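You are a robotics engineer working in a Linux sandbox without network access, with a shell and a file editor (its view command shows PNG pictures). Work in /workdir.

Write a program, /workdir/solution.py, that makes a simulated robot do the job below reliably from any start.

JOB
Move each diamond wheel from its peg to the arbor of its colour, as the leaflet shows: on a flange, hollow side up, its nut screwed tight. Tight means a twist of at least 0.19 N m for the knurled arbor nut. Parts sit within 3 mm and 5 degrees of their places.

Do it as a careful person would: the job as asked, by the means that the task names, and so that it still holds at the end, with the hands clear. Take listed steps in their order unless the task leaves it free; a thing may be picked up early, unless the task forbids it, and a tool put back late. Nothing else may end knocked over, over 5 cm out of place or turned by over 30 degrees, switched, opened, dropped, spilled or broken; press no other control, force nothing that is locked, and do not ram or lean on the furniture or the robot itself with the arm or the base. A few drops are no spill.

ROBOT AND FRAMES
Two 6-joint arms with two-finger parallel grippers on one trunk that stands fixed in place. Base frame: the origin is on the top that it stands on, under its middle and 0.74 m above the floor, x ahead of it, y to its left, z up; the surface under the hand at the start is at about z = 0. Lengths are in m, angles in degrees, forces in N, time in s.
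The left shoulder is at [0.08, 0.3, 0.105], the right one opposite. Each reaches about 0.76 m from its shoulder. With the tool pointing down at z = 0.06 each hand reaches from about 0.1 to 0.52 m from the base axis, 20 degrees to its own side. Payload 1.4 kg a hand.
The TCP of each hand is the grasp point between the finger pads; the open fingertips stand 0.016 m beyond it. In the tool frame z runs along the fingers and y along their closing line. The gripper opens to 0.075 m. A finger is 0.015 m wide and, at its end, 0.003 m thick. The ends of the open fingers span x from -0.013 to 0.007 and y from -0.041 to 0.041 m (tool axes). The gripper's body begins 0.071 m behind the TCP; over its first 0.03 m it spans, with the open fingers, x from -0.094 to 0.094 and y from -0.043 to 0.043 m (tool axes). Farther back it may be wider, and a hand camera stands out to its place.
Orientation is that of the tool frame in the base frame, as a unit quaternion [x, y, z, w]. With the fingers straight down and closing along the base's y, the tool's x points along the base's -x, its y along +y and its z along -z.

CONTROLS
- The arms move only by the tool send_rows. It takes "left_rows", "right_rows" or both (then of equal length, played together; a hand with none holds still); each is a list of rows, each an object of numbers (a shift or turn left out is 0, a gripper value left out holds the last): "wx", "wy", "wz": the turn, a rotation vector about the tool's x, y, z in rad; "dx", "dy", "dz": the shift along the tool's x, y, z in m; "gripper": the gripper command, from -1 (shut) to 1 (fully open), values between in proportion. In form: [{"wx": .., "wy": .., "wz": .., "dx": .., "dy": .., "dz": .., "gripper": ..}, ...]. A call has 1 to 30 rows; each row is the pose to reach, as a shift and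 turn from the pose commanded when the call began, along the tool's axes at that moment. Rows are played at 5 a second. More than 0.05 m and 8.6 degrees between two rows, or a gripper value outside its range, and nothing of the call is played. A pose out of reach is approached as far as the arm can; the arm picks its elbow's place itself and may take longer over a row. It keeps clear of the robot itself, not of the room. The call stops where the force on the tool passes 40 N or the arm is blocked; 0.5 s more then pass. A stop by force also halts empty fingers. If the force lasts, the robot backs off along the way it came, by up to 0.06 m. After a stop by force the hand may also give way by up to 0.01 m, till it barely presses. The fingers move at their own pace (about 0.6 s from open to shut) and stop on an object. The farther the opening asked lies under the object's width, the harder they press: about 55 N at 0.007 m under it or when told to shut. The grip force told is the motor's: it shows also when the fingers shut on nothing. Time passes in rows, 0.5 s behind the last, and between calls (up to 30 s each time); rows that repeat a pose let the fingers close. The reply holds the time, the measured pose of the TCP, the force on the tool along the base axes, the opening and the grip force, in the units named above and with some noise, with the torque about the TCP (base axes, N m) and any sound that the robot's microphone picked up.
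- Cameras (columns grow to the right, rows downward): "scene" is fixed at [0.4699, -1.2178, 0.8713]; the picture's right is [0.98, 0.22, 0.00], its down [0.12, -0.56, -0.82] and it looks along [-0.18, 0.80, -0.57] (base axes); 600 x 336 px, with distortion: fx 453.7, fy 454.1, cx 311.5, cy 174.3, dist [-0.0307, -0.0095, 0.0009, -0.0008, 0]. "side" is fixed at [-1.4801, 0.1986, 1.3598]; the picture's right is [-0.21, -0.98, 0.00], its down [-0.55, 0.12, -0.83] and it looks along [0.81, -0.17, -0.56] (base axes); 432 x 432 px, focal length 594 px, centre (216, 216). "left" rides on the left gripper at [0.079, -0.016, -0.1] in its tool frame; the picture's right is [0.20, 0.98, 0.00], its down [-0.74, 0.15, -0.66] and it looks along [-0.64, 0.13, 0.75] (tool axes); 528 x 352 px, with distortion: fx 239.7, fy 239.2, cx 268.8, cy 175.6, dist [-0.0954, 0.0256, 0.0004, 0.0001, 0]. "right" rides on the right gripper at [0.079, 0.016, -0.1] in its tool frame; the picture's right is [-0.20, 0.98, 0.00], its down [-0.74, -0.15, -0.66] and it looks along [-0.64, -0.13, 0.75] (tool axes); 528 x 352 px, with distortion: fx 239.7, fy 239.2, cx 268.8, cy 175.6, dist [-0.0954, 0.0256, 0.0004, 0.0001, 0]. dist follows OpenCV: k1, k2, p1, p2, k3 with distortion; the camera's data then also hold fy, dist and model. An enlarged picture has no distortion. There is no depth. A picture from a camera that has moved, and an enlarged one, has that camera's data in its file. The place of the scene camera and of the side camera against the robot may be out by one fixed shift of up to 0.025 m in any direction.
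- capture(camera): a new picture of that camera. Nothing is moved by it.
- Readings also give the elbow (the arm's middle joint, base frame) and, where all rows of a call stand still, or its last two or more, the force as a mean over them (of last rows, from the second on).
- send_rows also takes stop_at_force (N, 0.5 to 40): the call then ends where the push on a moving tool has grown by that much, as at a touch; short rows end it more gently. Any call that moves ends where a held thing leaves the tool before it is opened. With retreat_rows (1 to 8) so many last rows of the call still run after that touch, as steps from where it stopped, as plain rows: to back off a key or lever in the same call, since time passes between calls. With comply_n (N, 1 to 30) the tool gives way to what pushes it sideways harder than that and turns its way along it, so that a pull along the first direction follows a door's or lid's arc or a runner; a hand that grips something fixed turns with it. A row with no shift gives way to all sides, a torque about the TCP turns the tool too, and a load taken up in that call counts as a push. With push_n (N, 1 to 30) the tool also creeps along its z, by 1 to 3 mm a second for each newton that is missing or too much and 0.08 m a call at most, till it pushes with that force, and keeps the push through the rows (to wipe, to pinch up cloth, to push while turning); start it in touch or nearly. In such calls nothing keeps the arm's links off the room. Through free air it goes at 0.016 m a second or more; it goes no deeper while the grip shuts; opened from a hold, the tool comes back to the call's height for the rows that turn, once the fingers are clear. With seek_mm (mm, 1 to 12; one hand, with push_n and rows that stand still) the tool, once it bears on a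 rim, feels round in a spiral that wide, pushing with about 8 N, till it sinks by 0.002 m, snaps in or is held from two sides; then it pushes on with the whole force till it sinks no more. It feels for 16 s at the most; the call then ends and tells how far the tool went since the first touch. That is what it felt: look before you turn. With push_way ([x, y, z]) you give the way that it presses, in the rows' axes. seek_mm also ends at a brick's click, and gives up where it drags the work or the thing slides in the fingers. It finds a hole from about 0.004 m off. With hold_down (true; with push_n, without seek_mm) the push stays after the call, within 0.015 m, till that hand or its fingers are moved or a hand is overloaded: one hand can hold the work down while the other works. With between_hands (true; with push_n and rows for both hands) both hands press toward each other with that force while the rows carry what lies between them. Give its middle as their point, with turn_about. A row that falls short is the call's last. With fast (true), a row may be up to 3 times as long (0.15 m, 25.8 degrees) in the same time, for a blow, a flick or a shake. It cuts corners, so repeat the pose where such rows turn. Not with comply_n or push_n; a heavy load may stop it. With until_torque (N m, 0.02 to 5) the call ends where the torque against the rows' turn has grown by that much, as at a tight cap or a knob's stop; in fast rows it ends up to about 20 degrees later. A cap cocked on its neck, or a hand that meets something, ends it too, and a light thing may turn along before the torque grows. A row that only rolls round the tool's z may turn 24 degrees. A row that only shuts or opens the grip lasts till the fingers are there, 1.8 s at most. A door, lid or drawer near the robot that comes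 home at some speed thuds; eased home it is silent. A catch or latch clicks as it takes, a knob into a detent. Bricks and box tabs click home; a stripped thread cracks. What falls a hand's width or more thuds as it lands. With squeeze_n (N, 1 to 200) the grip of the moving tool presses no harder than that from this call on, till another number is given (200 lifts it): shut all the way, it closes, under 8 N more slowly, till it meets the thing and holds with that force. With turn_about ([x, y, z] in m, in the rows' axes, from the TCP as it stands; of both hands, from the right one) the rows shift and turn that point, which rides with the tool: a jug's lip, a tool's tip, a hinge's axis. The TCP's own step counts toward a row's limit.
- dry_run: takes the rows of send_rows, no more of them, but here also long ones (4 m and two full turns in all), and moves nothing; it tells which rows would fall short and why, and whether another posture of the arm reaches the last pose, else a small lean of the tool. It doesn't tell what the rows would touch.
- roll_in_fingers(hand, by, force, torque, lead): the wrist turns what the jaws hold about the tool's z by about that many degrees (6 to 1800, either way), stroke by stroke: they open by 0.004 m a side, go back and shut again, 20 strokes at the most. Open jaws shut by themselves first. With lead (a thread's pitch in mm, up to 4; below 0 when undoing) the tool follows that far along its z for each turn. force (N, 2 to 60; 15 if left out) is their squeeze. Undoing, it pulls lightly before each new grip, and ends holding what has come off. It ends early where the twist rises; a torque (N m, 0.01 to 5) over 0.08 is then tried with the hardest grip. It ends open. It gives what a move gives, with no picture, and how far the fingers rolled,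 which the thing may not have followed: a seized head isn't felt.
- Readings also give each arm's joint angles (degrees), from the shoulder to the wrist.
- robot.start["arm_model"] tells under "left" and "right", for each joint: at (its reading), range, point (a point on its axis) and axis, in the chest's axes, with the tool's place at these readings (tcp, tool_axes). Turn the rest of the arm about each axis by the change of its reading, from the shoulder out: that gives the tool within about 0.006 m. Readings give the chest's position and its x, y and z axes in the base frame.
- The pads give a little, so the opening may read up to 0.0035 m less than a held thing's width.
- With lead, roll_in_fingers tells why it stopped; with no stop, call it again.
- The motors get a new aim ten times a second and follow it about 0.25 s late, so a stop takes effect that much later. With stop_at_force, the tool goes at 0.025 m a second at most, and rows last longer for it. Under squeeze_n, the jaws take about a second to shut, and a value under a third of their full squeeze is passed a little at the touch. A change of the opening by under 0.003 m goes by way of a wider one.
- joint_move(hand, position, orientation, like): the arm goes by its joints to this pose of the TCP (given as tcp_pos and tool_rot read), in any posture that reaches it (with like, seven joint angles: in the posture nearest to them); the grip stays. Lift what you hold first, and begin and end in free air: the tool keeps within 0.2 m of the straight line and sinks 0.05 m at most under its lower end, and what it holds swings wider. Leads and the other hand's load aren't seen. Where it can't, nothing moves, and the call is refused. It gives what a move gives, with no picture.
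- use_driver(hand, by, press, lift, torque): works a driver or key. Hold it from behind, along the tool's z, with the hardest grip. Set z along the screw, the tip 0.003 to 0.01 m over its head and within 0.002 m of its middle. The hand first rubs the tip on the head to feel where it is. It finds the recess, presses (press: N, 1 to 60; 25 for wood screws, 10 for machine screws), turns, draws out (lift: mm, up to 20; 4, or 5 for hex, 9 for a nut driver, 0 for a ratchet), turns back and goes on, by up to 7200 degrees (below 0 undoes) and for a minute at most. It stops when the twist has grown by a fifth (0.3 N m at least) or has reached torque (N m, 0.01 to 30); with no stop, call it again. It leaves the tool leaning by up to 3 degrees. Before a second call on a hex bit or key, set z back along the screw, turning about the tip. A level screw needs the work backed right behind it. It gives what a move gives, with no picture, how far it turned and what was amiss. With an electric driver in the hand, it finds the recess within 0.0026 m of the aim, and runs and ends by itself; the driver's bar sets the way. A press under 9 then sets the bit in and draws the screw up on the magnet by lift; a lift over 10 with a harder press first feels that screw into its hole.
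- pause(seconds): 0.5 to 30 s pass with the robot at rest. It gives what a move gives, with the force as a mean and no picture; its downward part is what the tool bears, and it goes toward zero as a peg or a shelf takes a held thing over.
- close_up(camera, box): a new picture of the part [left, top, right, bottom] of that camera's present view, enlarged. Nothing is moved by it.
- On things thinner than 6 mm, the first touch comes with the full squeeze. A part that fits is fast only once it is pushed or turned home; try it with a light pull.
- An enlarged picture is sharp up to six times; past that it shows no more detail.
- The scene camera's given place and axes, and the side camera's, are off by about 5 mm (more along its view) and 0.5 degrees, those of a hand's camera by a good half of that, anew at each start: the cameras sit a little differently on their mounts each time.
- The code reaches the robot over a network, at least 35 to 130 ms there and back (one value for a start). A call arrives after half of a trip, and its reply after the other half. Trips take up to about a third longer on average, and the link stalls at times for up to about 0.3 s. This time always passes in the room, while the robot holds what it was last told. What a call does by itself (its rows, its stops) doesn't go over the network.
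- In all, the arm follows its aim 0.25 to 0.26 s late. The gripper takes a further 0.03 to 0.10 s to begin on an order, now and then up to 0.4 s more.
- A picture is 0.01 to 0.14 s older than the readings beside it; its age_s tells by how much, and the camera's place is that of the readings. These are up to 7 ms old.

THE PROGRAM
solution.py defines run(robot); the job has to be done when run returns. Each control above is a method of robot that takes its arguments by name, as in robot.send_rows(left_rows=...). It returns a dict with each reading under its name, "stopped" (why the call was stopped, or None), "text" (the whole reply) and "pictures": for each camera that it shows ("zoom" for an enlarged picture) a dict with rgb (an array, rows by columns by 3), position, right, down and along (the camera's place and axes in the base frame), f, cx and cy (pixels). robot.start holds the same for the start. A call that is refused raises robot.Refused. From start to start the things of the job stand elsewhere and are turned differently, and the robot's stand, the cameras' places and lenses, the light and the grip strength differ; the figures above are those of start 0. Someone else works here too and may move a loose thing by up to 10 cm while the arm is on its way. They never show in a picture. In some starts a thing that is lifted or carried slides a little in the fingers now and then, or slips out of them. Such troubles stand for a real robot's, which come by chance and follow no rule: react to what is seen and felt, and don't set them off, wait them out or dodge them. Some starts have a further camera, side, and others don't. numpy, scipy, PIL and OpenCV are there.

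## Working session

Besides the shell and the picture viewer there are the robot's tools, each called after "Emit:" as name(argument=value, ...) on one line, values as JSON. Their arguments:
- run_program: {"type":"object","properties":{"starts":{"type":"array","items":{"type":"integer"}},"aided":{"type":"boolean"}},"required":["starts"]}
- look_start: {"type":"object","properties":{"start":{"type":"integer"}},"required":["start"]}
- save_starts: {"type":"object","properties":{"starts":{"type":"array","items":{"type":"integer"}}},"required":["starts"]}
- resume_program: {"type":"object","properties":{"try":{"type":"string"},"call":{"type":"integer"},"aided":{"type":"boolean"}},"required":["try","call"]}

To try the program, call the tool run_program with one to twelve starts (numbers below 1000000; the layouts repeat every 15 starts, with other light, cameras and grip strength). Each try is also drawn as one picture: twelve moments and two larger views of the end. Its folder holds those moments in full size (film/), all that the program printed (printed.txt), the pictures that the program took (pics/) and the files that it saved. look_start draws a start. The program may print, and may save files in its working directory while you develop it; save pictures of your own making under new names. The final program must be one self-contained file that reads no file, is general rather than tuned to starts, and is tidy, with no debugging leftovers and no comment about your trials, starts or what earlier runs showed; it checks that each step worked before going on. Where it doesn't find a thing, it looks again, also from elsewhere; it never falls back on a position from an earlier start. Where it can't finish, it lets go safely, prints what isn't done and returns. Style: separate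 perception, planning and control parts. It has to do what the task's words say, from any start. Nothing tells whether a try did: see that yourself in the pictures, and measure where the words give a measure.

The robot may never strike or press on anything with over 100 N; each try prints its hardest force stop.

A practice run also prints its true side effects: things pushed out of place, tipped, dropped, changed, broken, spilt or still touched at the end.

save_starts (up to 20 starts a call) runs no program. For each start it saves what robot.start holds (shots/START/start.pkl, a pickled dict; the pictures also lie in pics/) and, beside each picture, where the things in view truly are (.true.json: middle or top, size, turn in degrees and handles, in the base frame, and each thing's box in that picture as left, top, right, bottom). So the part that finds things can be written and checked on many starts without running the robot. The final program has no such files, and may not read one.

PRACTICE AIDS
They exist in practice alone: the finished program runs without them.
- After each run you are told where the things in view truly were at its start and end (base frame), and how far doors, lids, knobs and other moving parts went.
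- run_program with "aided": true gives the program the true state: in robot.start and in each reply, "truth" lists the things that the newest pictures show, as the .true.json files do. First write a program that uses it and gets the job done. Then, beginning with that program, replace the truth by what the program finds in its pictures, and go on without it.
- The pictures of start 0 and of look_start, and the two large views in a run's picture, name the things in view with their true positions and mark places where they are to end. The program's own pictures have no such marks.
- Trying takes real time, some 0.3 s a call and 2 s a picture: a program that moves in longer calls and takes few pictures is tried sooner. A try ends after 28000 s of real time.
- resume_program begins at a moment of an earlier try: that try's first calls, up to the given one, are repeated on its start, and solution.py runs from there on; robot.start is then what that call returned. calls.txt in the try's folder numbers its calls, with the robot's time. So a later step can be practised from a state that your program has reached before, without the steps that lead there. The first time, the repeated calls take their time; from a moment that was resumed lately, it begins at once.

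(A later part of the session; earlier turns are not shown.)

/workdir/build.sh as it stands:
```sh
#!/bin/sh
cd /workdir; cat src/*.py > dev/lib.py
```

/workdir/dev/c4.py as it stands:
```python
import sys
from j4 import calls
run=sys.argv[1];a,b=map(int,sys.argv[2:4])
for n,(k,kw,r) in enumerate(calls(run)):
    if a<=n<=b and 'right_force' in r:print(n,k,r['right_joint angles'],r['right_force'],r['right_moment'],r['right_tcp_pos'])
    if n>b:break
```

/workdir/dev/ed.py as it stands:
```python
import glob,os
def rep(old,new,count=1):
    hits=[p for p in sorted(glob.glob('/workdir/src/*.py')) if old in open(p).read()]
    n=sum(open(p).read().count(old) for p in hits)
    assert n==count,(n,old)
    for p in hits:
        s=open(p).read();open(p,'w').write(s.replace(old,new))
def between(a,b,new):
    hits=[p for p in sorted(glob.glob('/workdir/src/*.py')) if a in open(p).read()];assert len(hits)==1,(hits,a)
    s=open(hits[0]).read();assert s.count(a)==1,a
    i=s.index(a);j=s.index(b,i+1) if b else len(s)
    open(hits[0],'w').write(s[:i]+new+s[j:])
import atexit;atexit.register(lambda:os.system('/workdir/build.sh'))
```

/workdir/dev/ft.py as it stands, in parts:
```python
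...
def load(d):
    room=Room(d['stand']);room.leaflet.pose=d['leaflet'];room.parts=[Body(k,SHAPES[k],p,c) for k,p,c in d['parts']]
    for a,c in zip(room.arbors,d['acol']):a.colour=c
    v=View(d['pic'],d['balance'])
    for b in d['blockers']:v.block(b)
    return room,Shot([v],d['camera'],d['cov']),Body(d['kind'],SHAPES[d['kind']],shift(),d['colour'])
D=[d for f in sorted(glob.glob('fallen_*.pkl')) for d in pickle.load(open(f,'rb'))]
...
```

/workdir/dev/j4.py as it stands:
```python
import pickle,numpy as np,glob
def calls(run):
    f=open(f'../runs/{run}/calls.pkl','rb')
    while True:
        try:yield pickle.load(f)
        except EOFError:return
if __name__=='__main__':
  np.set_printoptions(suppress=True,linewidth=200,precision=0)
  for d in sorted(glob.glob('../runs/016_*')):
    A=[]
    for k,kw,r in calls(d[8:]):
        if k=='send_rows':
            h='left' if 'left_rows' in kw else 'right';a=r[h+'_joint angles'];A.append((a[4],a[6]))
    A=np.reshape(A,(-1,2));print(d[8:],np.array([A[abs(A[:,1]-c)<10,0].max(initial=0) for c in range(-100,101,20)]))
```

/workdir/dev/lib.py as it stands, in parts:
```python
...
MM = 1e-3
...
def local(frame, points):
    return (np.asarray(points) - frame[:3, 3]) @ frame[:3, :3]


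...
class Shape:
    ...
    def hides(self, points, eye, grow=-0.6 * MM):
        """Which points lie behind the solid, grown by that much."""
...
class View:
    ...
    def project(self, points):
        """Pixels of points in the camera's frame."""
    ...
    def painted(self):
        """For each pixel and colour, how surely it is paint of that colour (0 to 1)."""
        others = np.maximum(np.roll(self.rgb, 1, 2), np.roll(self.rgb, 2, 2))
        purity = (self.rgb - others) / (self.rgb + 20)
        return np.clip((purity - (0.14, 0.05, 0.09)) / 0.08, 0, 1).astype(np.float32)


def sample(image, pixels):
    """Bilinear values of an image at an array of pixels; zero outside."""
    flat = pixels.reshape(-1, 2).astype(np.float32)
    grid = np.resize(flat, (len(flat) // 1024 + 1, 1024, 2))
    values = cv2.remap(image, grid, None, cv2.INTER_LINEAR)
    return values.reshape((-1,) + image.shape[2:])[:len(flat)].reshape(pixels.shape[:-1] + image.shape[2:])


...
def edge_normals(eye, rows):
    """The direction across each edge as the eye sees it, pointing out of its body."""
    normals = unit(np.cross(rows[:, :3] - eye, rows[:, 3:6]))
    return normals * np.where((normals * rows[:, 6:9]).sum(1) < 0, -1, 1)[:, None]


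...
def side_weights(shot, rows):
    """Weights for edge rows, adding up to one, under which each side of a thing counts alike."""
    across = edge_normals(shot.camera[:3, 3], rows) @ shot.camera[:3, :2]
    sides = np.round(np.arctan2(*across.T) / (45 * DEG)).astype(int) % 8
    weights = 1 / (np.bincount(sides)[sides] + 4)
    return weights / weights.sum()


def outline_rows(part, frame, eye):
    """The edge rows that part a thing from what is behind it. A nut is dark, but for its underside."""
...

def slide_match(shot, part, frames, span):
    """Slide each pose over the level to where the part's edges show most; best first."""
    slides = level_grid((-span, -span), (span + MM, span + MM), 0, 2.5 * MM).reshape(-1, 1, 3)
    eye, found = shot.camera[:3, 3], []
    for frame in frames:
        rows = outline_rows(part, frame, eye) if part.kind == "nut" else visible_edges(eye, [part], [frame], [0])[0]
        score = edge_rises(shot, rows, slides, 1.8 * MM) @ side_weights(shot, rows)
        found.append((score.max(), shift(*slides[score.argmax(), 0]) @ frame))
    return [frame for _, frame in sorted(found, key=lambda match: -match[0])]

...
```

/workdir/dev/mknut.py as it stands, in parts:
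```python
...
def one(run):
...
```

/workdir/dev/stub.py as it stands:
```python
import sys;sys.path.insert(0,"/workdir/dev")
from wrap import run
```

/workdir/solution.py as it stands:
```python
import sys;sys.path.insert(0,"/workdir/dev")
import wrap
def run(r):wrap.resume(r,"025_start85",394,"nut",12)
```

```bash
cd /workdir; W=160 ./lg 026_start85 394 560 "jaws|trim|look|route| mv |STEP|SEARCH|==|examined" | sed -E 's/ t[0-9]+ / /; s/moved \[[^]]*\]//; s/[()]//g; s/ yaw [-0-9.]+//'; W=150 ./lg 026_start85 410 416 "jaws|look|route|STEP"
```

```text
#396  ident nut [342. 26. 22.] 0.64 [343.5, 22.7, 22. ], 90.18 true-seen [15.5 16.7 5.1] tilt 159 1.9s
#396 PLAN nut [343.5 22.7 22. ] -> green arbor 'right', 6.96, 115.0, 62.0, [-7., 56., 40., 62., 14., -8.], [ 200. , -178.3, 26.4] 6.5s
#401  ident nut [360.7 36.4 21.9] 0.88 [371.2, 56.4, 48.3], 158.96 true-seen [-2.4 -0.5 -0.7] tilt 159 1.9s
#401 MEASURE nut True 0.88 [371.2 56.4 48.3]  lean 158.96 seat None true-seen [-2.4 -0.5 -0.7] tilt 159
#401 PLAN nut [371.2 56.4 48.3] -> green arbor 'right', 9.0, -135.0, 62.0, [-18., 51., 52., 56., -28., -76.], [ 200. , -178.3, 26.4] 5.8s
#406 MEASURE nut True 0.86 [370.5 61.4 45.5]  lean 155.65 seat None true-seen [-2.2 -3.9 1.5] tilt 159
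#416 PRINT Setback: the fingers did not get to the nut.
#417 PLAN nut [370.5 61.4 45.5] -> green arbor 'right', 8.6, -120.0, 62.0, [-22., 49., 59., 50., -40., -80.], [ 200. , -178.3, 26.4] 6.6s
#422 MEASURE nut True 0.87 [368.4 59. 47.4]  lean 157.69 seat None true-seen [ 0.2 -2.4 -0.1] tilt 159
#433 PRINT Setback: the right arm was stopped: stopped in row 18 right hand: the held thing left the tool; the commanded pose is now the measured o
#433  LOSE nut [ 215.1 -131.2 68.5] recover true-seen [ 45.7 25.9 -38.7] tilt 180
#438  ident nut [ 66. -62. 22.] 0.52 [ 75.9, -68.9, 53.1], 146.74 true-seen [52.9 56.2 37.3] tilt 0 2.5s
#441  leaflet [ 52.1 322. ] -0.0
#442  ident nut [ 250. -144. 22.] 0.94 [ 262.1, -125.6, 43.7], 179.64 true-seen [-1.1 -0.1 0.3] tilt 180 0.6s
#442 PLAN nut [ 262.1 -125.6 43.7] -> green arbor 'right', 11.19, -140.0, 62.0, [-29., 3., 126., 18., -13., -18.], [ 260. , -221.7, 26.4]
#447 MEASURE nut True 0.9 [ 260.7 -126.8 43.5]  lean 179.84 seat None true-seen [0.3 0.9 0.5] tilt 180
#460 LOAD nut True 0.95 [ 256. -248.9 51. ] slip [ 0.02 -1.22 -0.02] [-0.2 -0.6 -0. ] lean 102.44 true-seen [ 0.3 0.5 -0.2] tilt 101
#465 MEASURE nut True 0.9 [ 253.2 -231.9 20.2]  lean 92.11 seat None true-seen [-0.1 -0.1 -0.4] tilt 90
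#465 PLAN nut [ 253.2 -231.9 20.2] -> green arbor 'right', 7.61, 55.0, 62.0, [-11., 42., 78., 82., 35., -49.], [ 200., -240., 0.] 0.9s
#471 MEASURE nut True 0.8 [ 254.5 -232.3 16.5]  lean 92.23 seat None true-seen [-1.6 0.4 3.3] tilt 90
#479 PRINT Setback: the fingers did not get to the nut.
#480 PLAN nut [ 254.5 -232.3 16.5] -> green arbor 'right', 4.57, 90.0, 62.0, [-26., 27., 88., 69., 3., -71.], [ 180., -158., 19.] 5.7s
#485 MEASURE nut True 0.86 [ 253.7 -231.9 19.1]  lean 90.01 seat None true-seen [-0.6 -0.1 -0.1] tilt 90
#499 LOAD nut True 0.9 [ 177.2 -157.4 48.2] slip [-0. -0.16 0.12] [-1. -0.3 0.7] lean 89.89 true-seen [-0.5 -0.8 -0.2] tilt 90
#504 MEASURE nut True 0.88 [ 178. -159.5 19.6]  lean 90.28 seat None true-seen [-1.2 -0.2 -0.5] tilt 90
#504 PLAN nut [ 178. -159.5 19.6] -> green arbor 'right', 4.14, -45.0, 62.0, [ -54., 11., 114., 68., -44., -103.], [ 180., -160., 0.] 1.2
#509 MEASURE nut True 0.83 [ 177.6 -164.8 17.3]  lean 87.76 seat None true-seen [-0.2 5. 0.9] tilt 90
#513 PRINT Setback: the right arm was stopped: stopped in row 10 right hand: the held thing left the tool; the commanded pose is now the measured o
#513  LOSE nut [ 177.4 -164.9 50.2] recover true-seen [ -9.7 3.7 -32.2] tilt 90
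#517  leaflet [ 56.1 314. ] 2.0
#518  ident nut [ 170. -200. 22.] 0.81 [ 166. , -162.9, 18.6], 89.57 true-seen [-0.3 1.8 0.2] tilt 90 0.6s
#518 PLAN nut [ 166. -162.9 18.6] -> green arbor 'right', 4.14, -45.0, 62.0, [ -54., 10., 114., 71., -42., -107.], [ 180., -160., 0.] 1.3
#523 MEASURE nut True 0.81 [ 166.6 -166.2 18.2]  lean 87.69 seat None true-seen [-0.3 5.1 -0.1] tilt 90
#533 LOAD nut True 0.67 [ 178.1 -152.7 23.3] slip [ 0.01 15.33 0.01] [ 6.6 -0.4 11.2] lean 13.19 true-seen [ 1.9 -6.6 0.2] tilt 5
#537 LOAD nut True 0.86 [ 178.9 -160.9 28.7] slip [ 0.07 -0.33 0.04] [ 0.6 0.2 -1.8] lean 1.01 true-seen [ 3.3 -5.5 -0.7] tilt 18
#544 MEASURE nut True 0.86 [ 191.6 -178.2 0.7]  lean 0.1 seat None true-seen [ 0.7 -0.6 -0.7] tilt 0
#544 PLAN nut [ 191.6 -178.2 0.7] -> green arbor 'right', 0.34, 0.0, 62.0, [-28., 20., 93., 71., 1., 1.], [-130., 0., 55.] 0.9s
#549 MEASURE nut True 0.89 [ 191.1 -179.3 0.6]  lean 0.22 seat None true-seen [ 1.3 0.5 -0.6] tilt 0
#558 LOAD nut True 0.79 [-131.4 -2.6 76.6] slip [-0.14 0.08 -0. ] [ 0.2 -0. 0.4] lean 1.04 true-seen [ 0.4 0.9 -0.6] tilt 2
#410 t749  mv r [ 0. 0.7 0. -0.4 0. 0. ] err [-0.1 -0.6 -0.2 0.3 -0. -0. ] [ 0.6 -0.4 6.6] F [-11.9, 4.5, -0.9] tw 0.02 w 62.0
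#411 t751  mv r [ 0. 0.7 0. 0. -0.6 0. ] err [-0. -1.2 1. -0.6 0.4 0.1] [ 0.7 -1.4 6.2] F [4.0, -1.8, 3.7] tw 0.06 w 62.0
#412 t754  mv r [ 0. 0.7 0. -0.5 -0.5 0. ] err [-0.1 -0.3 -0.4 -0.2 -0.4 0. ] [2.4 1.3 6.3] F [-2.5, 1.2, 0.6] tw -0.05 w 62.0
#413 t756  mv r [0. 0.6 0. 0.5 0. 0. ] err [ 0. -0.3 -0.5 -0.2 0.1 -0. ] [2.9 1.4 6.3] F [-9.6, 2.0, -1.6] tw -0.02 w 62.0
#414 t758  mv r [0. 0.5 0. 0.6 0. 0. ] err [ 0.1 -0.6 0.1 -0.7 -0. 0.1] [1.8 2.5 6.1] F [-4.5, 0.6, -0.2] tw -0.01 w 62.0
#415 t760  mv r [0. 0.5 0. 0.6 0. 0. ] err [-0. -0.6 0.2 -0.7 -0. -0. ] [2.5 0.9 5.7] F [3.8, -1.9, 1.9] tw 0.05 w 62.0
#415 t760  trim None [1.9 1.8 6. ]
#416 t763  mv r [-2. -5.3 2.4 3.8 -0.9 -2. ] err [ 0.1 -0.1 -0.2 1.5 -0.3 -0.2] [-5.4 -0.4 -0. ] F [2.3, -1.4, 0.6] tw 0.08 w 62.0
#416 t763 PRINT Setback: the fingers did not get to the nut.
```

```bash
cd /workdir; cp dev/stub.py solution.py
```

```text
(no output)
```

Emit:
run_program(starts=[1033,1034,1035,1036,1037,1038,1039,1040], aided=true)

```text
start 1033: the program ran to its end; ended at 1107 s after 588 calls; force stops 0; side effects: none; picture: runs/027_start1033/film.png
truly, at the start (base frame, m): backing flange middle [0.15, 0.049, 0.007], turned -106.0 degrees; green diamond wheel middle [0.449, -0.053, 0.038], turned -45.0 degrees; backing flange middle [0.229, -0.236, 0.007], turned -172.0 degrees; red diamond wheel middle [0.54, -0.144, 0.038], turned -44.0 degrees; backing flange middle [0.264, 0.127, 0.007], turned -139.0 degrees; blue diamond wheel middle [0.357, 0.039, 0.038], turned -45.0 degrees; knurled arbor nut middle [0.427, -0.373, 0.022], turned -38.0 degrees; knurled arbor nut middle [0.518, -0.365, 0.022], turned -60.0 degrees; knurled arbor nut middle [0.634, -0.28, 0.022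], turned 27.0 degrees; clamp disc middle [0.679, -0.445, 0.013], turned -5.0 degrees; wheel magazine leaflet middle [0.572, 0.087, 0.133], turned -43.0 degrees; grinding segment middle [0.73, -0.578, 0.049], turned 45.0 degrees
truly, at the end (base frame, m): backing flange middle [0.346, -0.155, 0.035], turned -159.0 degrees; green diamond wheel middle [0.255, -0.063, 0.056], turned -46.0 degrees; backing flange middle [0.438, -0.248, 0.035], turned -134.0 degrees; red diamond wheel middle [0.346, -0.156, 0.056], turned -104.0 degrees; backing flange middle [0.255, -0.064, 0.035], turned 116.0 degrees; blue diamond wheel middle [0.439, -0.247, 0.056], turned -93.0 degrees; knurled arbor nut middle [0.438, -0.247, 0.072], turned -123.0 degrees; knurled arbor nut middle [0.255, -0.064, 0.072], turned -90.0 degrees; knurled arbor nut middle [0.346, -0.156, 0.072], turned 42.0 degrees
injected. [136, 151, 169, 261]x6; calls 588 real 1173 cpu 96

start 1034: the program ran to its end; ended at 1526 s after 801 calls; force stops 0; side effects: none; picture: runs/027_start1034/film.png
truly, at the start (base frame, m): backing flange middle [0.149, -0.143, 0.007], turned -75.0 degrees; green diamond wheel middle [0.414, -0.018, 0.038], turned -45.0 degrees; backing flange middle [0.174, 0.218, 0.007], turned 174.0 degrees; red diamond wheel middle [0.506, -0.11, 0.038], turned -45.0 degrees; backing flange middle [0.272, 0.247, 0.007], turned -125.0 degrees; blue diamond wheel middle [0.322, 0.074, 0.038], turned -45.0 degrees; knurled arbor nut middle [0.267, -0.34, 0.022], turned 124.0 degrees; knurled arbor nut middle [0.565, -0.22, 0.022], turned 33.0 degrees; knurled arbor nut middle [0.296, -0.249, 0.022], turned 69.0 degrees; clamp disc middle [0.643, -0.41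, 0.013], turned -5.0 degrees; wheel magazine leaflet middle [0.569, 0.074, 0.133], turned -46.0 degrees; grinding segment middle [0.75, -0.488, 0.049], turned 45.0 degrees; segment holder middle [0.764, -0.474, 0.011], turned -45.0 degrees
truly, at the end (base frame, m): green diamond wheel middle [0.219, -0.029, 0.056], turned -46.0 degrees; red diamond wheel middle [0.311, -0.12, 0.056], turned -16.0 degrees; blue diamond wheel middle [0.403, -0.212, 0.056], turned 173.0 degrees; knurled arbor nut middle [0.311, -0.12, 0.072], turned -130.0 degrees; knurled arbor nut middle [0.219, -0.028, 0.072], turned -14.0 degrees; knurled arbor nut middle [0.403, -0.212, 0.072], turned 108.0 degrees
injected. [145, 242, 258, 298]x7; the held thing left the tool [413]x1; the right arm finds no free way. [555]x1; calls 801 real 1722 cpu 211

start 1035: the program ran to its end; ended at 1537 s after 783 calls; force stops 0; side effects: none; picture: runs/027_start1035/film.png
truly, at the start (base frame, m): backing flange middle [0.295, 0.209, 0.007], turned 123.0 degrees; green diamond wheel middle [0.414, -0.088, 0.038], turned -45.0 degrees; backing flange middle [0.142, -0.189, 0.007], turned 21.0 degrees; red diamond wheel middle [0.506, -0.18, 0.038], turned -45.0 degrees; backing flange middle [0.117, -0.043, 0.007], turned 101.0 degrees; blue diamond wheel middle [0.322, 0.004, 0.038], turned -45.0 degrees; knurled arbor nut middle [0.454, -0.438, 0.022], turned -40.0 degrees; knurled arbor nut middle [0.231, -0.302, 0.022], turned 4.0 degrees; knurled arbor nut middle [0.591, -0.288, 0.022], turned 117.0 degrees; clamp disc middle [0.643, -0.481, 0.013], turned -5.0 degrees; wheel magazine leaflet middle [0.541, 0.04, 0.133], turned -46.0 degrees; grinding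 segment middle [0.695, -0.613, 0.049], turned 45.0 degrees; grinding segment middle [0.722, -0.586, 0.049], turned 45.0 degrees; grinding segment middle [0.75, -0.558, 0.049], turned 45.0 degrees
truly, at the end (base frame, m): backing flange middle [0.22, -0.099, 0.035], turned 123.0 degrees; green diamond wheel middle [0.219, -0.099, 0.056], turned 23.0 degrees; backing flange middle [0.403, -0.283, 0.035], turned 45.0 degrees; red diamond wheel middle [0.311, -0.19, 0.056], turned -1.0 degrees; backing flange middle [0.311, -0.191, 0.035], turned 161.0 degrees; blue diamond wheel middle [0.403, -0.283, 0.056], turned -123.0 degrees; knurled arbor nut middle [0.311, -0.191, 0.072], turned -42.0 degrees; knurled arbor nut middle [0.403, -0.283, 0.072], turned 57.0 degrees; knurled arbor nut middle [0.219, -0.099, 0.072], turned 52.0 degrees
injected. [71, 178, 207, 282]x7; the nut cannot be put down as it is held. [664]x1; calls 783 real 1632 cpu 181

start 1036: the program ran to its end; ended at 1605 s after 833 calls; force stops 0; side effects: none; picture: runs/027_start1036/film.png
truly, at the start (base frame, m): backing flange middle [0.102, 0.039, 0.007], turned -13.0 degrees; green diamond wheel middle [0.449, -0.053, 0.038], turned -45.0 degrees; backing flange middle [0.378, 0.241, 0.007], turned -52.0 degrees; red diamond wheel middle [0.541, -0.145, 0.038], turned -45.0 degrees; backing flange middle [0.195, 0.177, 0.007], turned -77.0 degrees; blue diamond wheel middle [0.357, 0.039, 0.038], turned -45.0 degrees; knurled arbor nut middle [0.509, -0.216, 0.022], turned 140.0 degrees; knurled arbor nut middle [0.622, -0.262, 0.022], turned 162.0 degrees; knurled arbor nut middle [0.318, -0.301, 0.022], turned 102.0 degrees; clamp disc middle [0.679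, -0.445, 0.013], turned -5.0 degrees; wheel magazine leaflet middle [0.603, 0.018, 0.133], turned -47.0 degrees; grinding segment middle [0.73, -0.578, 0.049], turned 45.0 degrees; grinding segment middle [0.758, -0.55, 0.049], turned 45.0 degrees
truly, at the end (base frame, m): green diamond wheel middle [0.254, -0.064, 0.056], turned -10.0 degrees; backing flange middle [0.255, -0.063, 0.035], turned -66.0 degrees; red diamond wheel middle [0.347, -0.155, 0.056], turned -99.0 degrees; blue diamond wheel middle [0.438, -0.247, 0.056], turned -92.0 degrees; knurled arbor nut middle [0.438, -0.247, 0.072], turned 37.0 degrees; knurled arbor nut middle [0.255, -0.064, 0.072], turned -92.0 degrees; knurled arbor nut middle [0.346, -0.156, 0.072], turned -121.0 degrees
injected. [57, 74, 113, 232]x9; calls 833 real 1749 cpu 215

start 1037: the program ran to its end; ended at 1580 s after 833 calls; force stops 1, the hardest at 40 N; side effects: none; picture: runs/027_start1037/film.png
truly, at the start (base frame, m): backing flange middle [0.145, -0.199, 0.007], turned 21.0 degrees; green diamond wheel middle [0.449, -0.053, 0.038], turned -45.0 degrees; backing flange middle [0.109, 0.032, 0.007], turned 135.0 degrees; red diamond wheel middle [0.541, -0.145, 0.038], turned -45.0 degrees; backing flange middle [0.061, 0.134, 0.007], turned 172.0 degrees; blue diamond wheel middle [0.357, 0.039, 0.038], turned -45.0 degrees; knurled arbor nut middle [0.379, -0.418, 0.022], turned -180.0 degrees; knurled arbor nut middle [0.231, -0.297, 0.022], turned 84.0 degrees; knurled arbor nut middle [0.616, -0.311, 0.022], turned 155.0 degrees; wheel magazine leaflet middle [0.559, 0.088, 0.133], turned -42.0 degrees; clamp disc middle [0.679, -0.445, 0.013], turned -5.0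 degrees; grinding segment middle [0.73, -0.578, 0.049], turned 45.0 degrees
truly, at the end (base frame, m): backing flange middle [0.438, -0.248, 0.035], turned 94.0 degrees; green diamond wheel middle [0.254, -0.064, 0.056], turned -126.0 degrees; backing flange middle [0.347, -0.155, 0.035], turned 76.0 degrees; red diamond wheel middle [0.346, -0.156, 0.056], turned -35.0 degrees; backing flange middle [0.255, -0.064, 0.035], turned 120.0 degrees; blue diamond wheel middle [0.438, -0.248, 0.056], turned -38.0 degrees; knurled arbor nut middle [0.346, -0.156, 0.072], turned -25.0 degrees; knurled arbor nut middle [0.438, -0.247, 0.072], turned -71.0 degrees; knurled arbor nut middle [0.255, -0.064, 0.072], turned -48.0 degrees
injected. [75, 127, 242, 267]x8; the right arm finds no free way. [132, 156]x2; the force on the tool passed its limit at 40 N (the readings [261]x1; a joint of the right arm fell short. [540]x1; the fingers did not get to the nut. [678]x1; calls 833 real 1695 cpu 214

start 1038: the program ran to its end; ended at 1484 s after 791 calls; force stops 0; side effects: none; picture: runs/027_start1038/film.png
truly, at the start (base frame, m): backing flange middle [0.338, 0.208, 0.007], turned 78.0 degrees; green diamond wheel middle [0.414, -0.088, 0.038], turned -45.0 degrees; backing flange middle [0.124, -0.013, 0.007], turned 104.0 degrees; red diamond wheel middle [0.506, -0.18, 0.038], turned -45.0 degrees; backing flange middle [0.251, 0.243, 0.007], turned -150.0 degrees; blue diamond wheel middle [0.322, 0.004, 0.038], turned -45.0 degrees; knurled arbor nut middle [0.202, -0.235, 0.022], turned 137.0 degrees; knurled arbor nut middle [0.623, -0.304, 0.022], turned 166.0 degrees; knurled arbor nut middle [0.3, -0.457, 0.022], turned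 -110.0 degrees; clamp disc middle [0.643, -0.481, 0.013], turned -5.0 degrees; wheel magazine leaflet middle [0.542, 0.023, 0.133], turned -47.0 degrees; grinding segment middle [0.722, -0.586, 0.049], turned 45.0 degrees; grinding segment middle [0.695, -0.613, 0.049], turned 45.0 degrees; grinding segment middle [0.75, -0.558, 0.049], turned 45.0 degrees
truly, at the end (base frame, m): backing flange middle [0.311, -0.19, 0.035], turned -142.0 degrees; green diamond wheel middle [0.219, -0.099, 0.056], turned -140.0 degrees; backing flange middle [0.403, -0.283, 0.035], turned 47.0 degrees; red diamond wheel middle [0.311, -0.191, 0.056], turned -55.0 degrees; backing flange middle [0.22, -0.099, 0.035], turned -177.0 degrees; blue diamond wheel middle [0.403, -0.283, 0.056], turned -148.0 degrees; knurled arbor nut middle [0.311, -0.191, 0.072], turned 17.0 degrees; knurled arbor nut middle [0.219, -0.099, 0.072], turned 99.0 degrees; knurled arbor nut middle [0.403, -0.283, 0.072], turned -149.0 degrees
injected. [82, 180, 279, 298]x8; the held thing left the tool [107, 391]x2; the left arm finds no free way. [134]x1; out of reach. [136]x1; calls 791 real 1658 cpu 201

start 1039: the program ran to its end; ended at 2361 s after 1164 calls; force stops 0; side effects: wm nut2 is still touched; picture: runs/027_start1039/film.png
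truly, at the start (base frame, m): backing flange middle [0.23, -0.236, 0.007], turned -160.0 degrees; green diamond wheel middle [0.414, -0.088, 0.038], turned -45.0 degrees; backing flange middle [0.17, 0.116, 0.007], turned -54.0 degrees; red diamond wheel middle [0.505, -0.179, 0.038], turned -45.0 degrees; backing flange middle [0.198, 0.03, 0.007], turned 3.0 degrees; blue diamond wheel middle [0.322, 0.004, 0.038], turned -45.0 degrees; knurled arbor nut middle [0.581, -0.273, 0.022], turned -133.0 degrees; knurled arbor nut middle [0.571, -0.35, 0.022], turned 53.0 degrees; knurled arbor nut middle [0.666, -0.23, 0.022], turned -82.0 degrees; wheel magazine leaflet middle [0.551, 0.049, 0.133], turned -45.0 degrees; clamp disc middle [0.643, -0.481, 0.013], turned -5.0 degrees; grinding segment middle [0.695, -0.613, 0.049], turned 45.0 degrees
truly, at the end (base frame, m): green diamond wheel middle [0.219, -0.099, 0.056], turned -33.0 degrees; red diamond wheel middle [0.311, -0.191, 0.056], turned -12.0 degrees; blue diamond wheel middle [0.403, -0.283, 0.056], turned -102.0 degrees; knurled arbor nut middle [0.45, -0.02, 0.019], turned -96.0 degrees; knurled arbor nut middle [0.403, -0.283, 0.072], turned -92.0 degrees; knurled arbor nut middle [0.311, -0.191, 0.072], turned -48.0 degrees; wheel magazine leaflet middle [0.551, 0.049, 0.133], turned -45.0 degrees; clamp disc middle [0.643, -0.481, 0.013], turned -5.0 degrees
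    ^^^^^^^^^^^^^^^^^^^^^^^^^^^^^^
KeyError: 'practice cap'

injected. [118, 425, 453, 480]x7; the fingers did not close on the flange. [194]x1; the fingers did not close on the blue wheel. [601, 625, 642, 657]x10; no wheel can be brought to its arbor. [777]x1; calls 1165 real 3001 cpu 998

start 1040: the program ran to its end; ended at 2170 s after 1230 calls; force stops 0; side effects: none; picture: runs/027_start1040/film.png
truly, at the start (base frame, m): backing flange middle [0.117, -0.084, 0.007], turned -151.0 degrees; green diamond wheel middle [0.449, -0.053, 0.038], turned -45.0 degrees; backing flange middle [0.073, 0.132, 0.007], turned -176.0 degrees; red diamond wheel middle [0.541, -0.145, 0.038], turned -45.0 degrees; backing flange middle [0.368, 0.209, 0.007], turned 85.0 degrees; blue diamond wheel middle [0.357, 0.039, 0.038], turned -45.0 degrees; knurled arbor nut middle [0.242, -0.296, 0.022], turned 49.0 degrees; knurled arbor nut middle [0.537, -0.315, 0.022], turned 24.0 degrees; knurled arbor nut middle [0.623, -0.328, 0.022], turned 36.0 degrees; clamp disc middle [0.679, -0.445, 0.013], turned -5.0 degrees; wheel magazine leaflet middle [0.606, 0.042, 0.133], turned -44.0 degrees; grinding segment middle [0.73, -0.578, 0.049], turned 45.0 degrees
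truly, at the end (base frame, m): backing flange middle [0.438, -0.247, 0.035], turned 120.0 degrees; green diamond wheel middle [0.254, -0.064, 0.056], turned 53.0 degrees; red diamond wheel middle [0.346, -0.156, 0.056], turned -20.0 degrees; blue diamond wheel middle [0.438, -0.248, 0.056], turned -140.0 degrees; knurled arbor nut middle [0.438, -0.247, 0.072], turned 4.0 degrees; knurled arbor nut middle [0.998, -0.19, 0.019], turned 15.0 degrees; knurled arbor nut middle [0.346, -0.156, 0.072], turned 71.0 degrees; wheel magazine leaflet middle [0.606, 0.042, 0.133], turned -44.0 degrees; clamp disc middle [0.679, -0.445, 0.013], turned -5.0 degrees
    ^^^^^^^^^^^^^^^^^^^^^^^^^^^^^^
KeyError: 'practice cap'

the held thing left the tool [144]x1; injected. [192, 220, 242, 349]x6; no nut can be brought to its arbor. [1168]x1; calls 1231 real 3001 cpu 984
```

```bash
cd /workdir; cat > br <<'E'
#!/bin/bash
# br RUN FROM TO : brief
W=${W:-170} /workdir/lg $1 $2 $3 "trim|look|route| mv |STEP|SEARCH|==|examined|leaflet|jaws [1-9]${4:+|$4}" | sed -E 's/ t[0-9]+ / /; s/moved \[[^]]*\]//; s/[()]//g; s/ yaw [-0-9.]+//; s/ [0-9.]+s$//; s/Setback: //; s/stopped in row.*the held/held/; s/([0-9])\.([], ])/\1\2/g; s/seat None //; s/  +/ /g; s/true-seen/ts/'
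E
chmod +x br; ./br 027_start1039 575 660 ident; ./br 027_start1039 765 830 ident;  ./br 027_start1037 250 262; ./lg 027_start1037 256 261 "look|ident|MEAS" 
```

```text
#577 MEASURE blue wheel True 0.61 [404.5 11.4 46 ] lean 171.58 ts [-368.8 81 -12.1] tilt 9
#577 PLAN blue wheel [404.5 11.4 46 ] -> blue arbor 'right', 6.11, -135.0, 41.0, [-17, 36, 71, 34, -5, -5], [ 220 , -206.2, 41.8]
#582 MEASURE blue wheel True 0.63 [401.1 11.8 47.3] lean 164.92 ts [-364.4 81.8 -13.8] tilt 9
#582 PLAN blue wheel [401.1 11.8 47.3] -> blue arbor 'right', 5.92, -135.0, 41.0, [-17, 44, 54, 50, -8, -12], [ 220 , -206.2, 41.8]
#587 MEASURE blue wheel True 0.58 [403.7 12.1 46.1] lean 171.85 ts [-367.9 80 -12.2] tilt 9
#587 PLAN blue wheel [403.7 12.1 46.1] -> blue arbor 'right', 6.47, -135.0, 41.0, [-20, 36, 71, 34, -2, -2], [ 220 , -206.2, 41.8]
#592 MEASURE blue wheel True 0.51 [403.9 9.5 41.7] lean 170.07 ts [-367.8 82.9 -7.9] tilt 9
#599 jaws 0.0 0.0
#601 PRINT the fingers did not close on the blue wheel.
#602 PLAN blue wheel [403.9 9.5 41.7] -> blue arbor 'right', 6.05, -135.0, 41.0, [-15, 38, 68, 37, 1, 2], [ 220 , -206.2, 41.8]
#607 MEASURE blue wheel True 0.62 [400.7 17.5 41.6] lean 170.05 ts [-364.5 74.4 -7.8] tilt 9
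#607 PLAN blue wheel [400.7 17.5 41.6] -> blue arbor 'right', 6.08, -135.0, 41.0, [-13, 39, 65, 39, 6, 11], [ 220 , -206.2, 41.8]
#612 MEASURE blue wheel True 0.45 [400.5 23.5 41.4] lean 170.42 ts [-364.3 68 -7.6] tilt 9
#612 PLAN blue wheel [400.5 23.5 41.4] -> blue arbor 'right', 6.44, -135.0, 41.0, [-14, 39, 66, 40, 14, 22], [ 220 , -206.2, 41.8]
#617 MEASURE blue wheel True 0.6 [400.5 24.4 40.6] lean 170.7 ts [-364.3 67.1 -6.8] tilt 9
#623 jaws 0.0 0.0
#625 PRINT the fingers did not close on the blue wheel.
#626 PLAN blue wheel [400.5 24.4 40.6] -> blue arbor 'right', 6.12, -135.0, 41.0, [-10, 45, 55, 46, 17, 26], [ 220 , -206.2, 41.8]
#631 MEASURE blue wheel True 0.64 [398.8 34.3 41.2] lean 168.49 ts [-362.1 56.5 -7.5] tilt 9
#631 PLAN blue wheel [398.8 34.3 41.2] -> blue arbor 'right', 6.39, -135.0, 41.0, [-11, 47, 50, 55, 22, 40], [ 220 , -206.2, 41.8]
#636 MEASURE blue wheel True 0.55 [401 35.6 42.4] lean 170.46 ts [-364.7 55.3 -8.6] tilt 9
#640 jaws 0.0 0.0
#642 PRINT the fingers did not close on the blue wheel.
#643 PLAN blue wheel [401 35.6 42.4] -> blue arbor 'right', 6.16, -135.0, 41.0, [-8, 52, 42, 55, 21, 35], [ 220 , -206.2, 41.8]
#648 MEASURE blue wheel True 0.58 [401.6 41.1 43.3] lean 170.77 ts [-365.5 49.6 -9.5] tilt 9
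#655 jaws 0.0 0.0
#657 PRINT the fingers did not close on the blue wheel.
#658 PLAN blue wheel [401.6 41.1 43.3] -> blue arbor 'right', 7.28, -140.0, 41.0, [-16, 44, 56, 46, 5, 17], [ 220 , -206.2, 41.8]
#769 MEASURE blue wheel True 0.61 [410.5 1.4 40.7] lean 169.11 ts [-374.7 91.7 -7 ] tilt 9
#774 jaws 0.0 0.0
#776 PRINT the fingers did not close on the blue wheel.
#777 PLAN blue wheel [410.5 1.4 40.7] -> blue arbor None
#777 LOSE blue wheel [410.5 1.4 40.7] start_afresh ts [-374.7 91.7 -7 ] tilt 9
#777 PRINT no wheel can be brought to its arbor.
#795 PLAN blue wheel [34.3 94.4 6.1] -> blue arbor 'right', 0.47, 0.0, 24.0, [29, 20, 93, 56, -4, -8], [130, 0, 42]
#800 MEASURE blue wheel True 0.78 [33.1 94.5 6.5] lean 10.45 ts [ 0.9 -0.7 -0.2] tilt 9
#804 jaws 0.0 8.6
#809 LOAD blue wheel True 0.86 [131.1 5.1 81.5] slip [ 0.82 2.3 -0.01] [-2.4 0.8 -0.6] lean 2.62 ts [-0.5 -0.1 0.5] tilt 3
#812 LOAD blue wheel True 0.8 [129.4 0.7 67.6] slip [ 0.13 0.09 -0 ] [ 0.1 0 -0 ] lean 1.14 ts [-0.1 -0.9 0.4] tilt 2
#822 MEASURE blue wheel True 0.7 [129.9 -0.2 42.1] lean 0.05 seat blue arbor ts [ 0.2 -0.4 -0.1] tilt 0
#822 PLAN nut [297.1 70.9 0 ] -> blue arbor 'right', 1.22, 20.0, 62.0, [-6, 47, 50, 60, -0, 2], [130, 0, 55]
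#827 MEASURE nut True 0.86 [295 71.2 0.6] lean 0.18 ts [ 1.3 -0.4 -0.6] tilt 0
#251 MEASURE red wheel True 0.83 [130.8 146.1 24 ] lean 0.06 seat peg ts [-0.7 -1.1 -0 ] tilt 0
#260 jaws 0.0 7.7
#261 PRINT the right arm was stopped: stopped in row 10 right hand: the force on the tool passed its limit at 40 N the readings are from after the 
#256 t379  mv r [ 0. 0.3 0. -0.6 0. 0. ] err [-0. -0.1 -0.1 0.2 0.1 0. ] [ 0.3 -0.5 1.3] F [-6.4, -0.9, -2.1] tw 0.03 w 24.0
#257 t381  mv r [0. 0.2 0. 0. 0. 0. ] err [-0.1 -0.1 -0.2 0.1 -0.1 0. ] [0.5 0.1 1.8] F [-9.0, -1.8, -3.2] tw 0.04 w 24.0
#258 t383  mv r [ 0. 0.2 0. 0. -0.5 0. ] err [ 0. -0.2 -0.2 0. 0.2 -0. ] [0.7 0.4 2.2] F [-1.5, 0.4, -0.5] tw 0.05 w 24.0
#259 t385  mv r [0. 0.3 0. 0. 0. 0. ] err [ 0. 0.1 -0.1 -0.1 -0. -0.1] [ 0.2 0.9 -0. ] F [-3.7, -0.6, -1.4] tw 0.01 w 24.0
#259 t385  trim None [ 0.6 0.9 -0. ]
#259 t385 == take
#260 t386  jaws 0.0 7.7
#261 t389 PRINT Setback: the right arm was stopped: stopped in row 10 (right hand): the force on the tool passed its limit at 40 N (the readings are from after the stop); the commanded
#261 t389 STEP
```

```bash
cd /workdir; ./br 027_start1039 425 577 | grep -v -E "LOAD|jaws" | grep -E "blue wheel|PRINT" | head -24; echo; ./br 027_start1037 243 247 | grep PLAN; ./lg 027_start1037 261 268 "look|ident|MEAS|STEP|PRINT"; cd dev; python c4.py 027_start1037 259 263; cd ..; ./br 027_start1039 1080 1165 ident | tail -22
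```

```text
#425 PRINT the right arm was stopped: injected.
#425 LOSE blue wheel [63.8 70.7 88.2] recover ts [-32.2 22.3 -63.2] tilt 59
#429 ident blue wheel [420 14 14] 0.49 [380.5, 24.9, 50.1], 179.47 ts [-251.7 120.1 1.9] tilt 0
#430 ident blue wheel [422 14 14] 0.57 [386.5, 32.1, 46 ], 169.99 ts [-255.7 114.3 5.8] tilt 0
#431 ident blue wheel [424 14 14] 0.48 [380.6, 24.9, 50 ], 179.5 ts [-251.8 120.2 2 ] tilt 0
#432 ident blue wheel [418 16 14] 0.56 [386.4, 32.7, 46 ], 170.03 ts [-255.7 113.6 5.8] tilt 0
#436 ident blue wheel [ 50 114 14] 0.55 [33.9, 84.5, 46 ], 117.53 ts [ 3.8 -2.3 -0.5] tilt 59
#437 ident blue wheel [126 -22 14] 0.59 [ 62.2, -13.1, 43.9], 43.86 ts [-40.8 106.1 -15 ] tilt 59
#441 ident blue wheel [434 38 14] 0.65 [390.3, 1.7, 57.5], 167.32 ts [-259.8 145.8 -5.9] tilt 0
#453 PRINT the right arm was stopped: injected.
#480 PRINT the right arm was stopped: injected.
#537 PLAN blue wheel [390.3 1.7 57.5] -> blue arbor 'right', 6.04, -135.0, 41.0, [-19, 37, 65, 46, -13, -21], [ 220 , -206.2, 41.8]
#542 ident blue wheel [388.4 -0.8 43.9] 0.6 [399.7, 1.8, 55.6], 164.4 ts [-363.6 92.6 -22.1] tilt 9
#542 MEASURE blue wheel True 0.6 [398.2 -0.5 57.3] lean 163.65 ts [-361.8 94.9 -23.9] tilt 9
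#542 PLAN blue wheel [398.2 -0.5 57.3] -> blue arbor 'right', 5.91, -135.0, 41.0, [-19, 44, 51, 56, -12, -21], [ 220 , -206.2, 41.8]
#547 ident blue wheel [395.7 -3.6 43.9] 0.59 [393 , 1.1, 63 ], 161.77 ts [-358.1 94.4 -29.7] tilt 9
#547 MEASURE blue wheel True 0.58 [404.1 6.7 49.3] lean 172.07 ts [-368.6 85.8 -15.4] tilt 9
#547 PLAN blue wheel [404.1 6.7 49.3] -> blue arbor 'right', 6.14, -135.0, 41.0, [-17, 34, 73, 34, -4, -5], [ 220 , -206.2, 41.8]
#552 ident blue wheel [402.6 5.5 35.4] 0.62 [386.4, 8.7, 59.5], 156.29 ts [-347.3 84.7 -26.7] tilt 9
#552 MEASURE blue wheel True 0.62 [393.4 9.2 49.6] lean 166.89 ts [-357.4 84.4 -16 ] tilt 9
#552 PLAN blue wheel [393.4 9.2 49.6] -> blue arbor 'right', 5.99, -135.0, 41.0, [-19, 39, 62, 47, -13, -20], [ 220 , -206.2, 41.8]
#557 ident blue wheel [391.3 6.8 36 ] 0.6 [399.7, 1.4, 55.1], 163.39 ts [-363.2 92.9 -21.7] tilt 9
#557 MEASURE blue wheel True 0.61 [403.8 7.4 45.4] lean 170.98 ts [-368 85 -11.6] tilt 9
#557 PLAN blue wheel [403.8 7.4 45.4] -> blue arbor 'right', 6.11, -135.0, 41.0, [-17, 36, 71, 35, -5, -5], [ 220 , -206.2, 41.8]

#246 PLAN green wheel [ 0 145 24] -> green arbor None
#246 PLAN red wheel [130 145 24] -> red arbor 'right', 0.75, 10.0, 24.0, [15, 49, 42, 73, 5, 19], [ 0, 0, 42]
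#263 t393  mv r [ 0. -6.4 0. 0. 0. 0. ] err [-0. 0.4 -0.2 0.4 0.1 0. ] [-0.2 -1.2 -2.7] F [3.0, 0.9, -0.7] tw 0.01 w 7.8
#263 t393 == put
#263 t393  route 4 [-41. -14. 129. 48. 1. 2.] 1.1s
#264 t393 INJECTED DROP red wheel 23 32
#267 t402  LOSE red wheel [ 125. -238.9 65.2] recover true-seen [ 9. 28.2 -65.2] tilt 0 yaw -89.0
259 send_rows [14.5, 49.1, 0.0, 48.0, 65.8, 94.1, 19.3] [-3.7, -0.6, -1.4] [0.02, -0.08, 0.0] [0.5448, -0.1716, 0.0649]
260 send_rows [14.5, 49.2, 0.0, 47.6, 66.7, 93.8, 19.1] [8.5, 2.4, 1.9] [-0.09, 0.09, 0.0] [0.5422, -0.1724, 0.0651]
261 send_rows [14.5, 55.0, 0.0, 35.4, 71.6, 93.6, 14.6] [11.9, 4.0, 0.4] [0.13, -0.74, -0.05] [0.5588, -0.17, 0.0726]
262 joint_move [14.6, 54.4, 0.0, 36.5, 70.8, 93.7, 14.6] [2.3, 1.5, 0.9] [0.06, -0.07, 0.01] [0.5588, -0.1698, 0.0731]
263 send_rows [14.5, 49.1, 0.0, 35.1, 72.1, 93.8, 14.6] [3.0, 0.9, -0.7] [-0.05, -0.01, -0.03] [0.5584, -0.1706, 0.125]
#1080 jaws 0.0 37.2
#1086 jaws 0.0 37.2
#1094 jaws 0.0 36.7
#1096 TWIST 0.778425446424998
#1100 MEASURE nut True 0.86 [130.4 0.2 50.9] lean 1.26 seat blue arbor ts [ 0.1 -0.6 -0.9] tilt 0
#1100 PLAN nut [ 189.2 -258.6 0.7] -> red arbor 'right', 0.37, 0.0, 62.0, [-47, 13, 101, 64, -0, -1], [ 0, 0, 55]
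#1105 MEASURE nut True 0.89 [ 189.1 -258.8 0.9] lean 0.29 ts [ 1.2 -0 -0.9] tilt 0
#1109 jaws 0.0 37.0
#1114 LOAD nut True 0.76 [-0.7 -0.3 76.5] slip [ 0.43 -0.44 0.01] [-0.7 -0.5 0.4] lean 0.26 ts [-0 0.2 -0.5] tilt 1
#1117 LOAD nut True 0.75 [ 1.9 3.2 73.9] slip [ 0.35 -0.59 0.01] [-0.7 -0.3 0.3] lean 1.22 ts [-0.1 -0.7 0.1] tilt 0
#1124 MEASURE nut True 0.84 [ 0.3 0.5 55.1] lean 1.27 seat red arbor ts [-0.1 -0.7 -0.1] tilt 0
#1128 jaws 0.0 37.2
#1134 jaws 0.0 37.4
#1140 jaws 0.0 37.4
#1146 jaws 0.0 37.2
#1152 jaws 0.0 37.4
#1158 jaws 0.0 37.2
#1164 jaws 0.0 37.0
#1165 Traceback most recent call last:
#1165 END
```

```bash
cd /workdir/dev; export OMP_NUM_THREADS=1 OPENBLAS_NUM_THREADS=1
python - <<'P'
from ed import *
rep('''def slide_match(''','''def overspill(shot, part, frame, arbors):
    """How much of what lies just outside a wheel's outline has its paint, but for the arbors."""
    eye, view = shot.camera[:3, 3], shot.views[-1]
    rows = outline_rows(part, frame, eye)
    beside = rows[:, :3] + 5 * MM * edge_normals(eye, rows)
    paint = sample(view.painted(), view.project(local(shot.camera, beside)))[:, part.colour]
    for arbor in arbors:
        paint *= ~arbor.shape.hides(local(arbor.pose, eye + 2 * (beside - eye)), local(arbor.pose, eye), 2 * MM)
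    return side_weights(shot, rows) @ paint


def slide_match(''')
P
../build.sh
sed "s/kind=next((q for q in SHAPES.*/kind='wheel' if 'clamp' in t['name'] else None;t=dict(t,tilt=180,name='blue')/" mknut.py > mkdisc.py
python mkdisc.py disc.pkl 027_start1039 025_start85 | cut -c1-200
python mknut.py fallen_b.pkl $(ls ../runs | grep -E "^027") | cut -c1-100
cat > os1.py <<'P'
import ft
from ft import *
ft.D[:]=[d for d in D if d['kind']=='wheel'][::2]+[dict(d,neg=1) for d in pickle.load(open('disc.pkl','rb'))[::2]]
def two(i):
    r=one(i)
    if r:
        room,shot,part=load(D[i]);return r+(overspill(shot,part,r[4],room.arbors),)
R=[r for r in Pool(2).map(two,range(len(D)),4) if r]
print('true',sorted([(round(float(r[6]),2),round(float(r[1]),2)) for r in R if 'neg' not in D[r[0]] and r[1]>.55])[-12:])
print('disc',sorted([(round(float(r[6]),2),round(float(r[1]),2)) for r in R if 'neg' in D[r[0]]]))
P
python os1.py
```

```text
Counter({('wheel', 'start1039'): 35, ('wheel', 'start85'): 3})
Counter({('flange', 'start1039'): 24, ('flange', 'start1038'): 15, ('nut', 'start1040'): 15, ('nut',
true [(0.0, 0.85), (0.0, 0.85), (0.0, 0.85), (0.0, 0.86), (0.0, 0.86), (0.0, 0.86), (0.0, 0.87), (0.0, 0.87), (0.0, 0.89), (0.01, 0.8), (0.02, 0.73), (0.05, 0.71)]
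disc [(0.0, 0.49), (0.0, 0.5), (0.0, 0.52), (0.0, 0.52), (0.0, 0.53), (0.0, 0.56), (0.0, 0.57), (0.0, 0.57), (0.0, 0.57), (0.0, 0.59), (0.0, 0.62), (0.0, 0.69), (0.04, 0.48), (0.08, 0.63), (0.14, 0.35), (0.35, 0.47), (0.37, 0.58)]
```

```bash
cd /workdir; python - <<'P'
import cv2,numpy as np
R='/workdir/runs/027_start1039/o/'
a=[cv2.resize(cv2.imread(R+n),(396,264)) for n in ('0441_ident.jpg','0436_ident.jpg','0552_ident.jpg')]
b=[cv2.resize(cv2.imread(R+n)[:,528:],(396,264)) for n in ('0582_measure.jpg','0631_measure.jpg','0769_measure.jpg')]
cv2.imwrite('/workdir/v/a.png',np.vstack([np.hstack(a),np.hstack(b)]))
P
```

```text
(no output)
```

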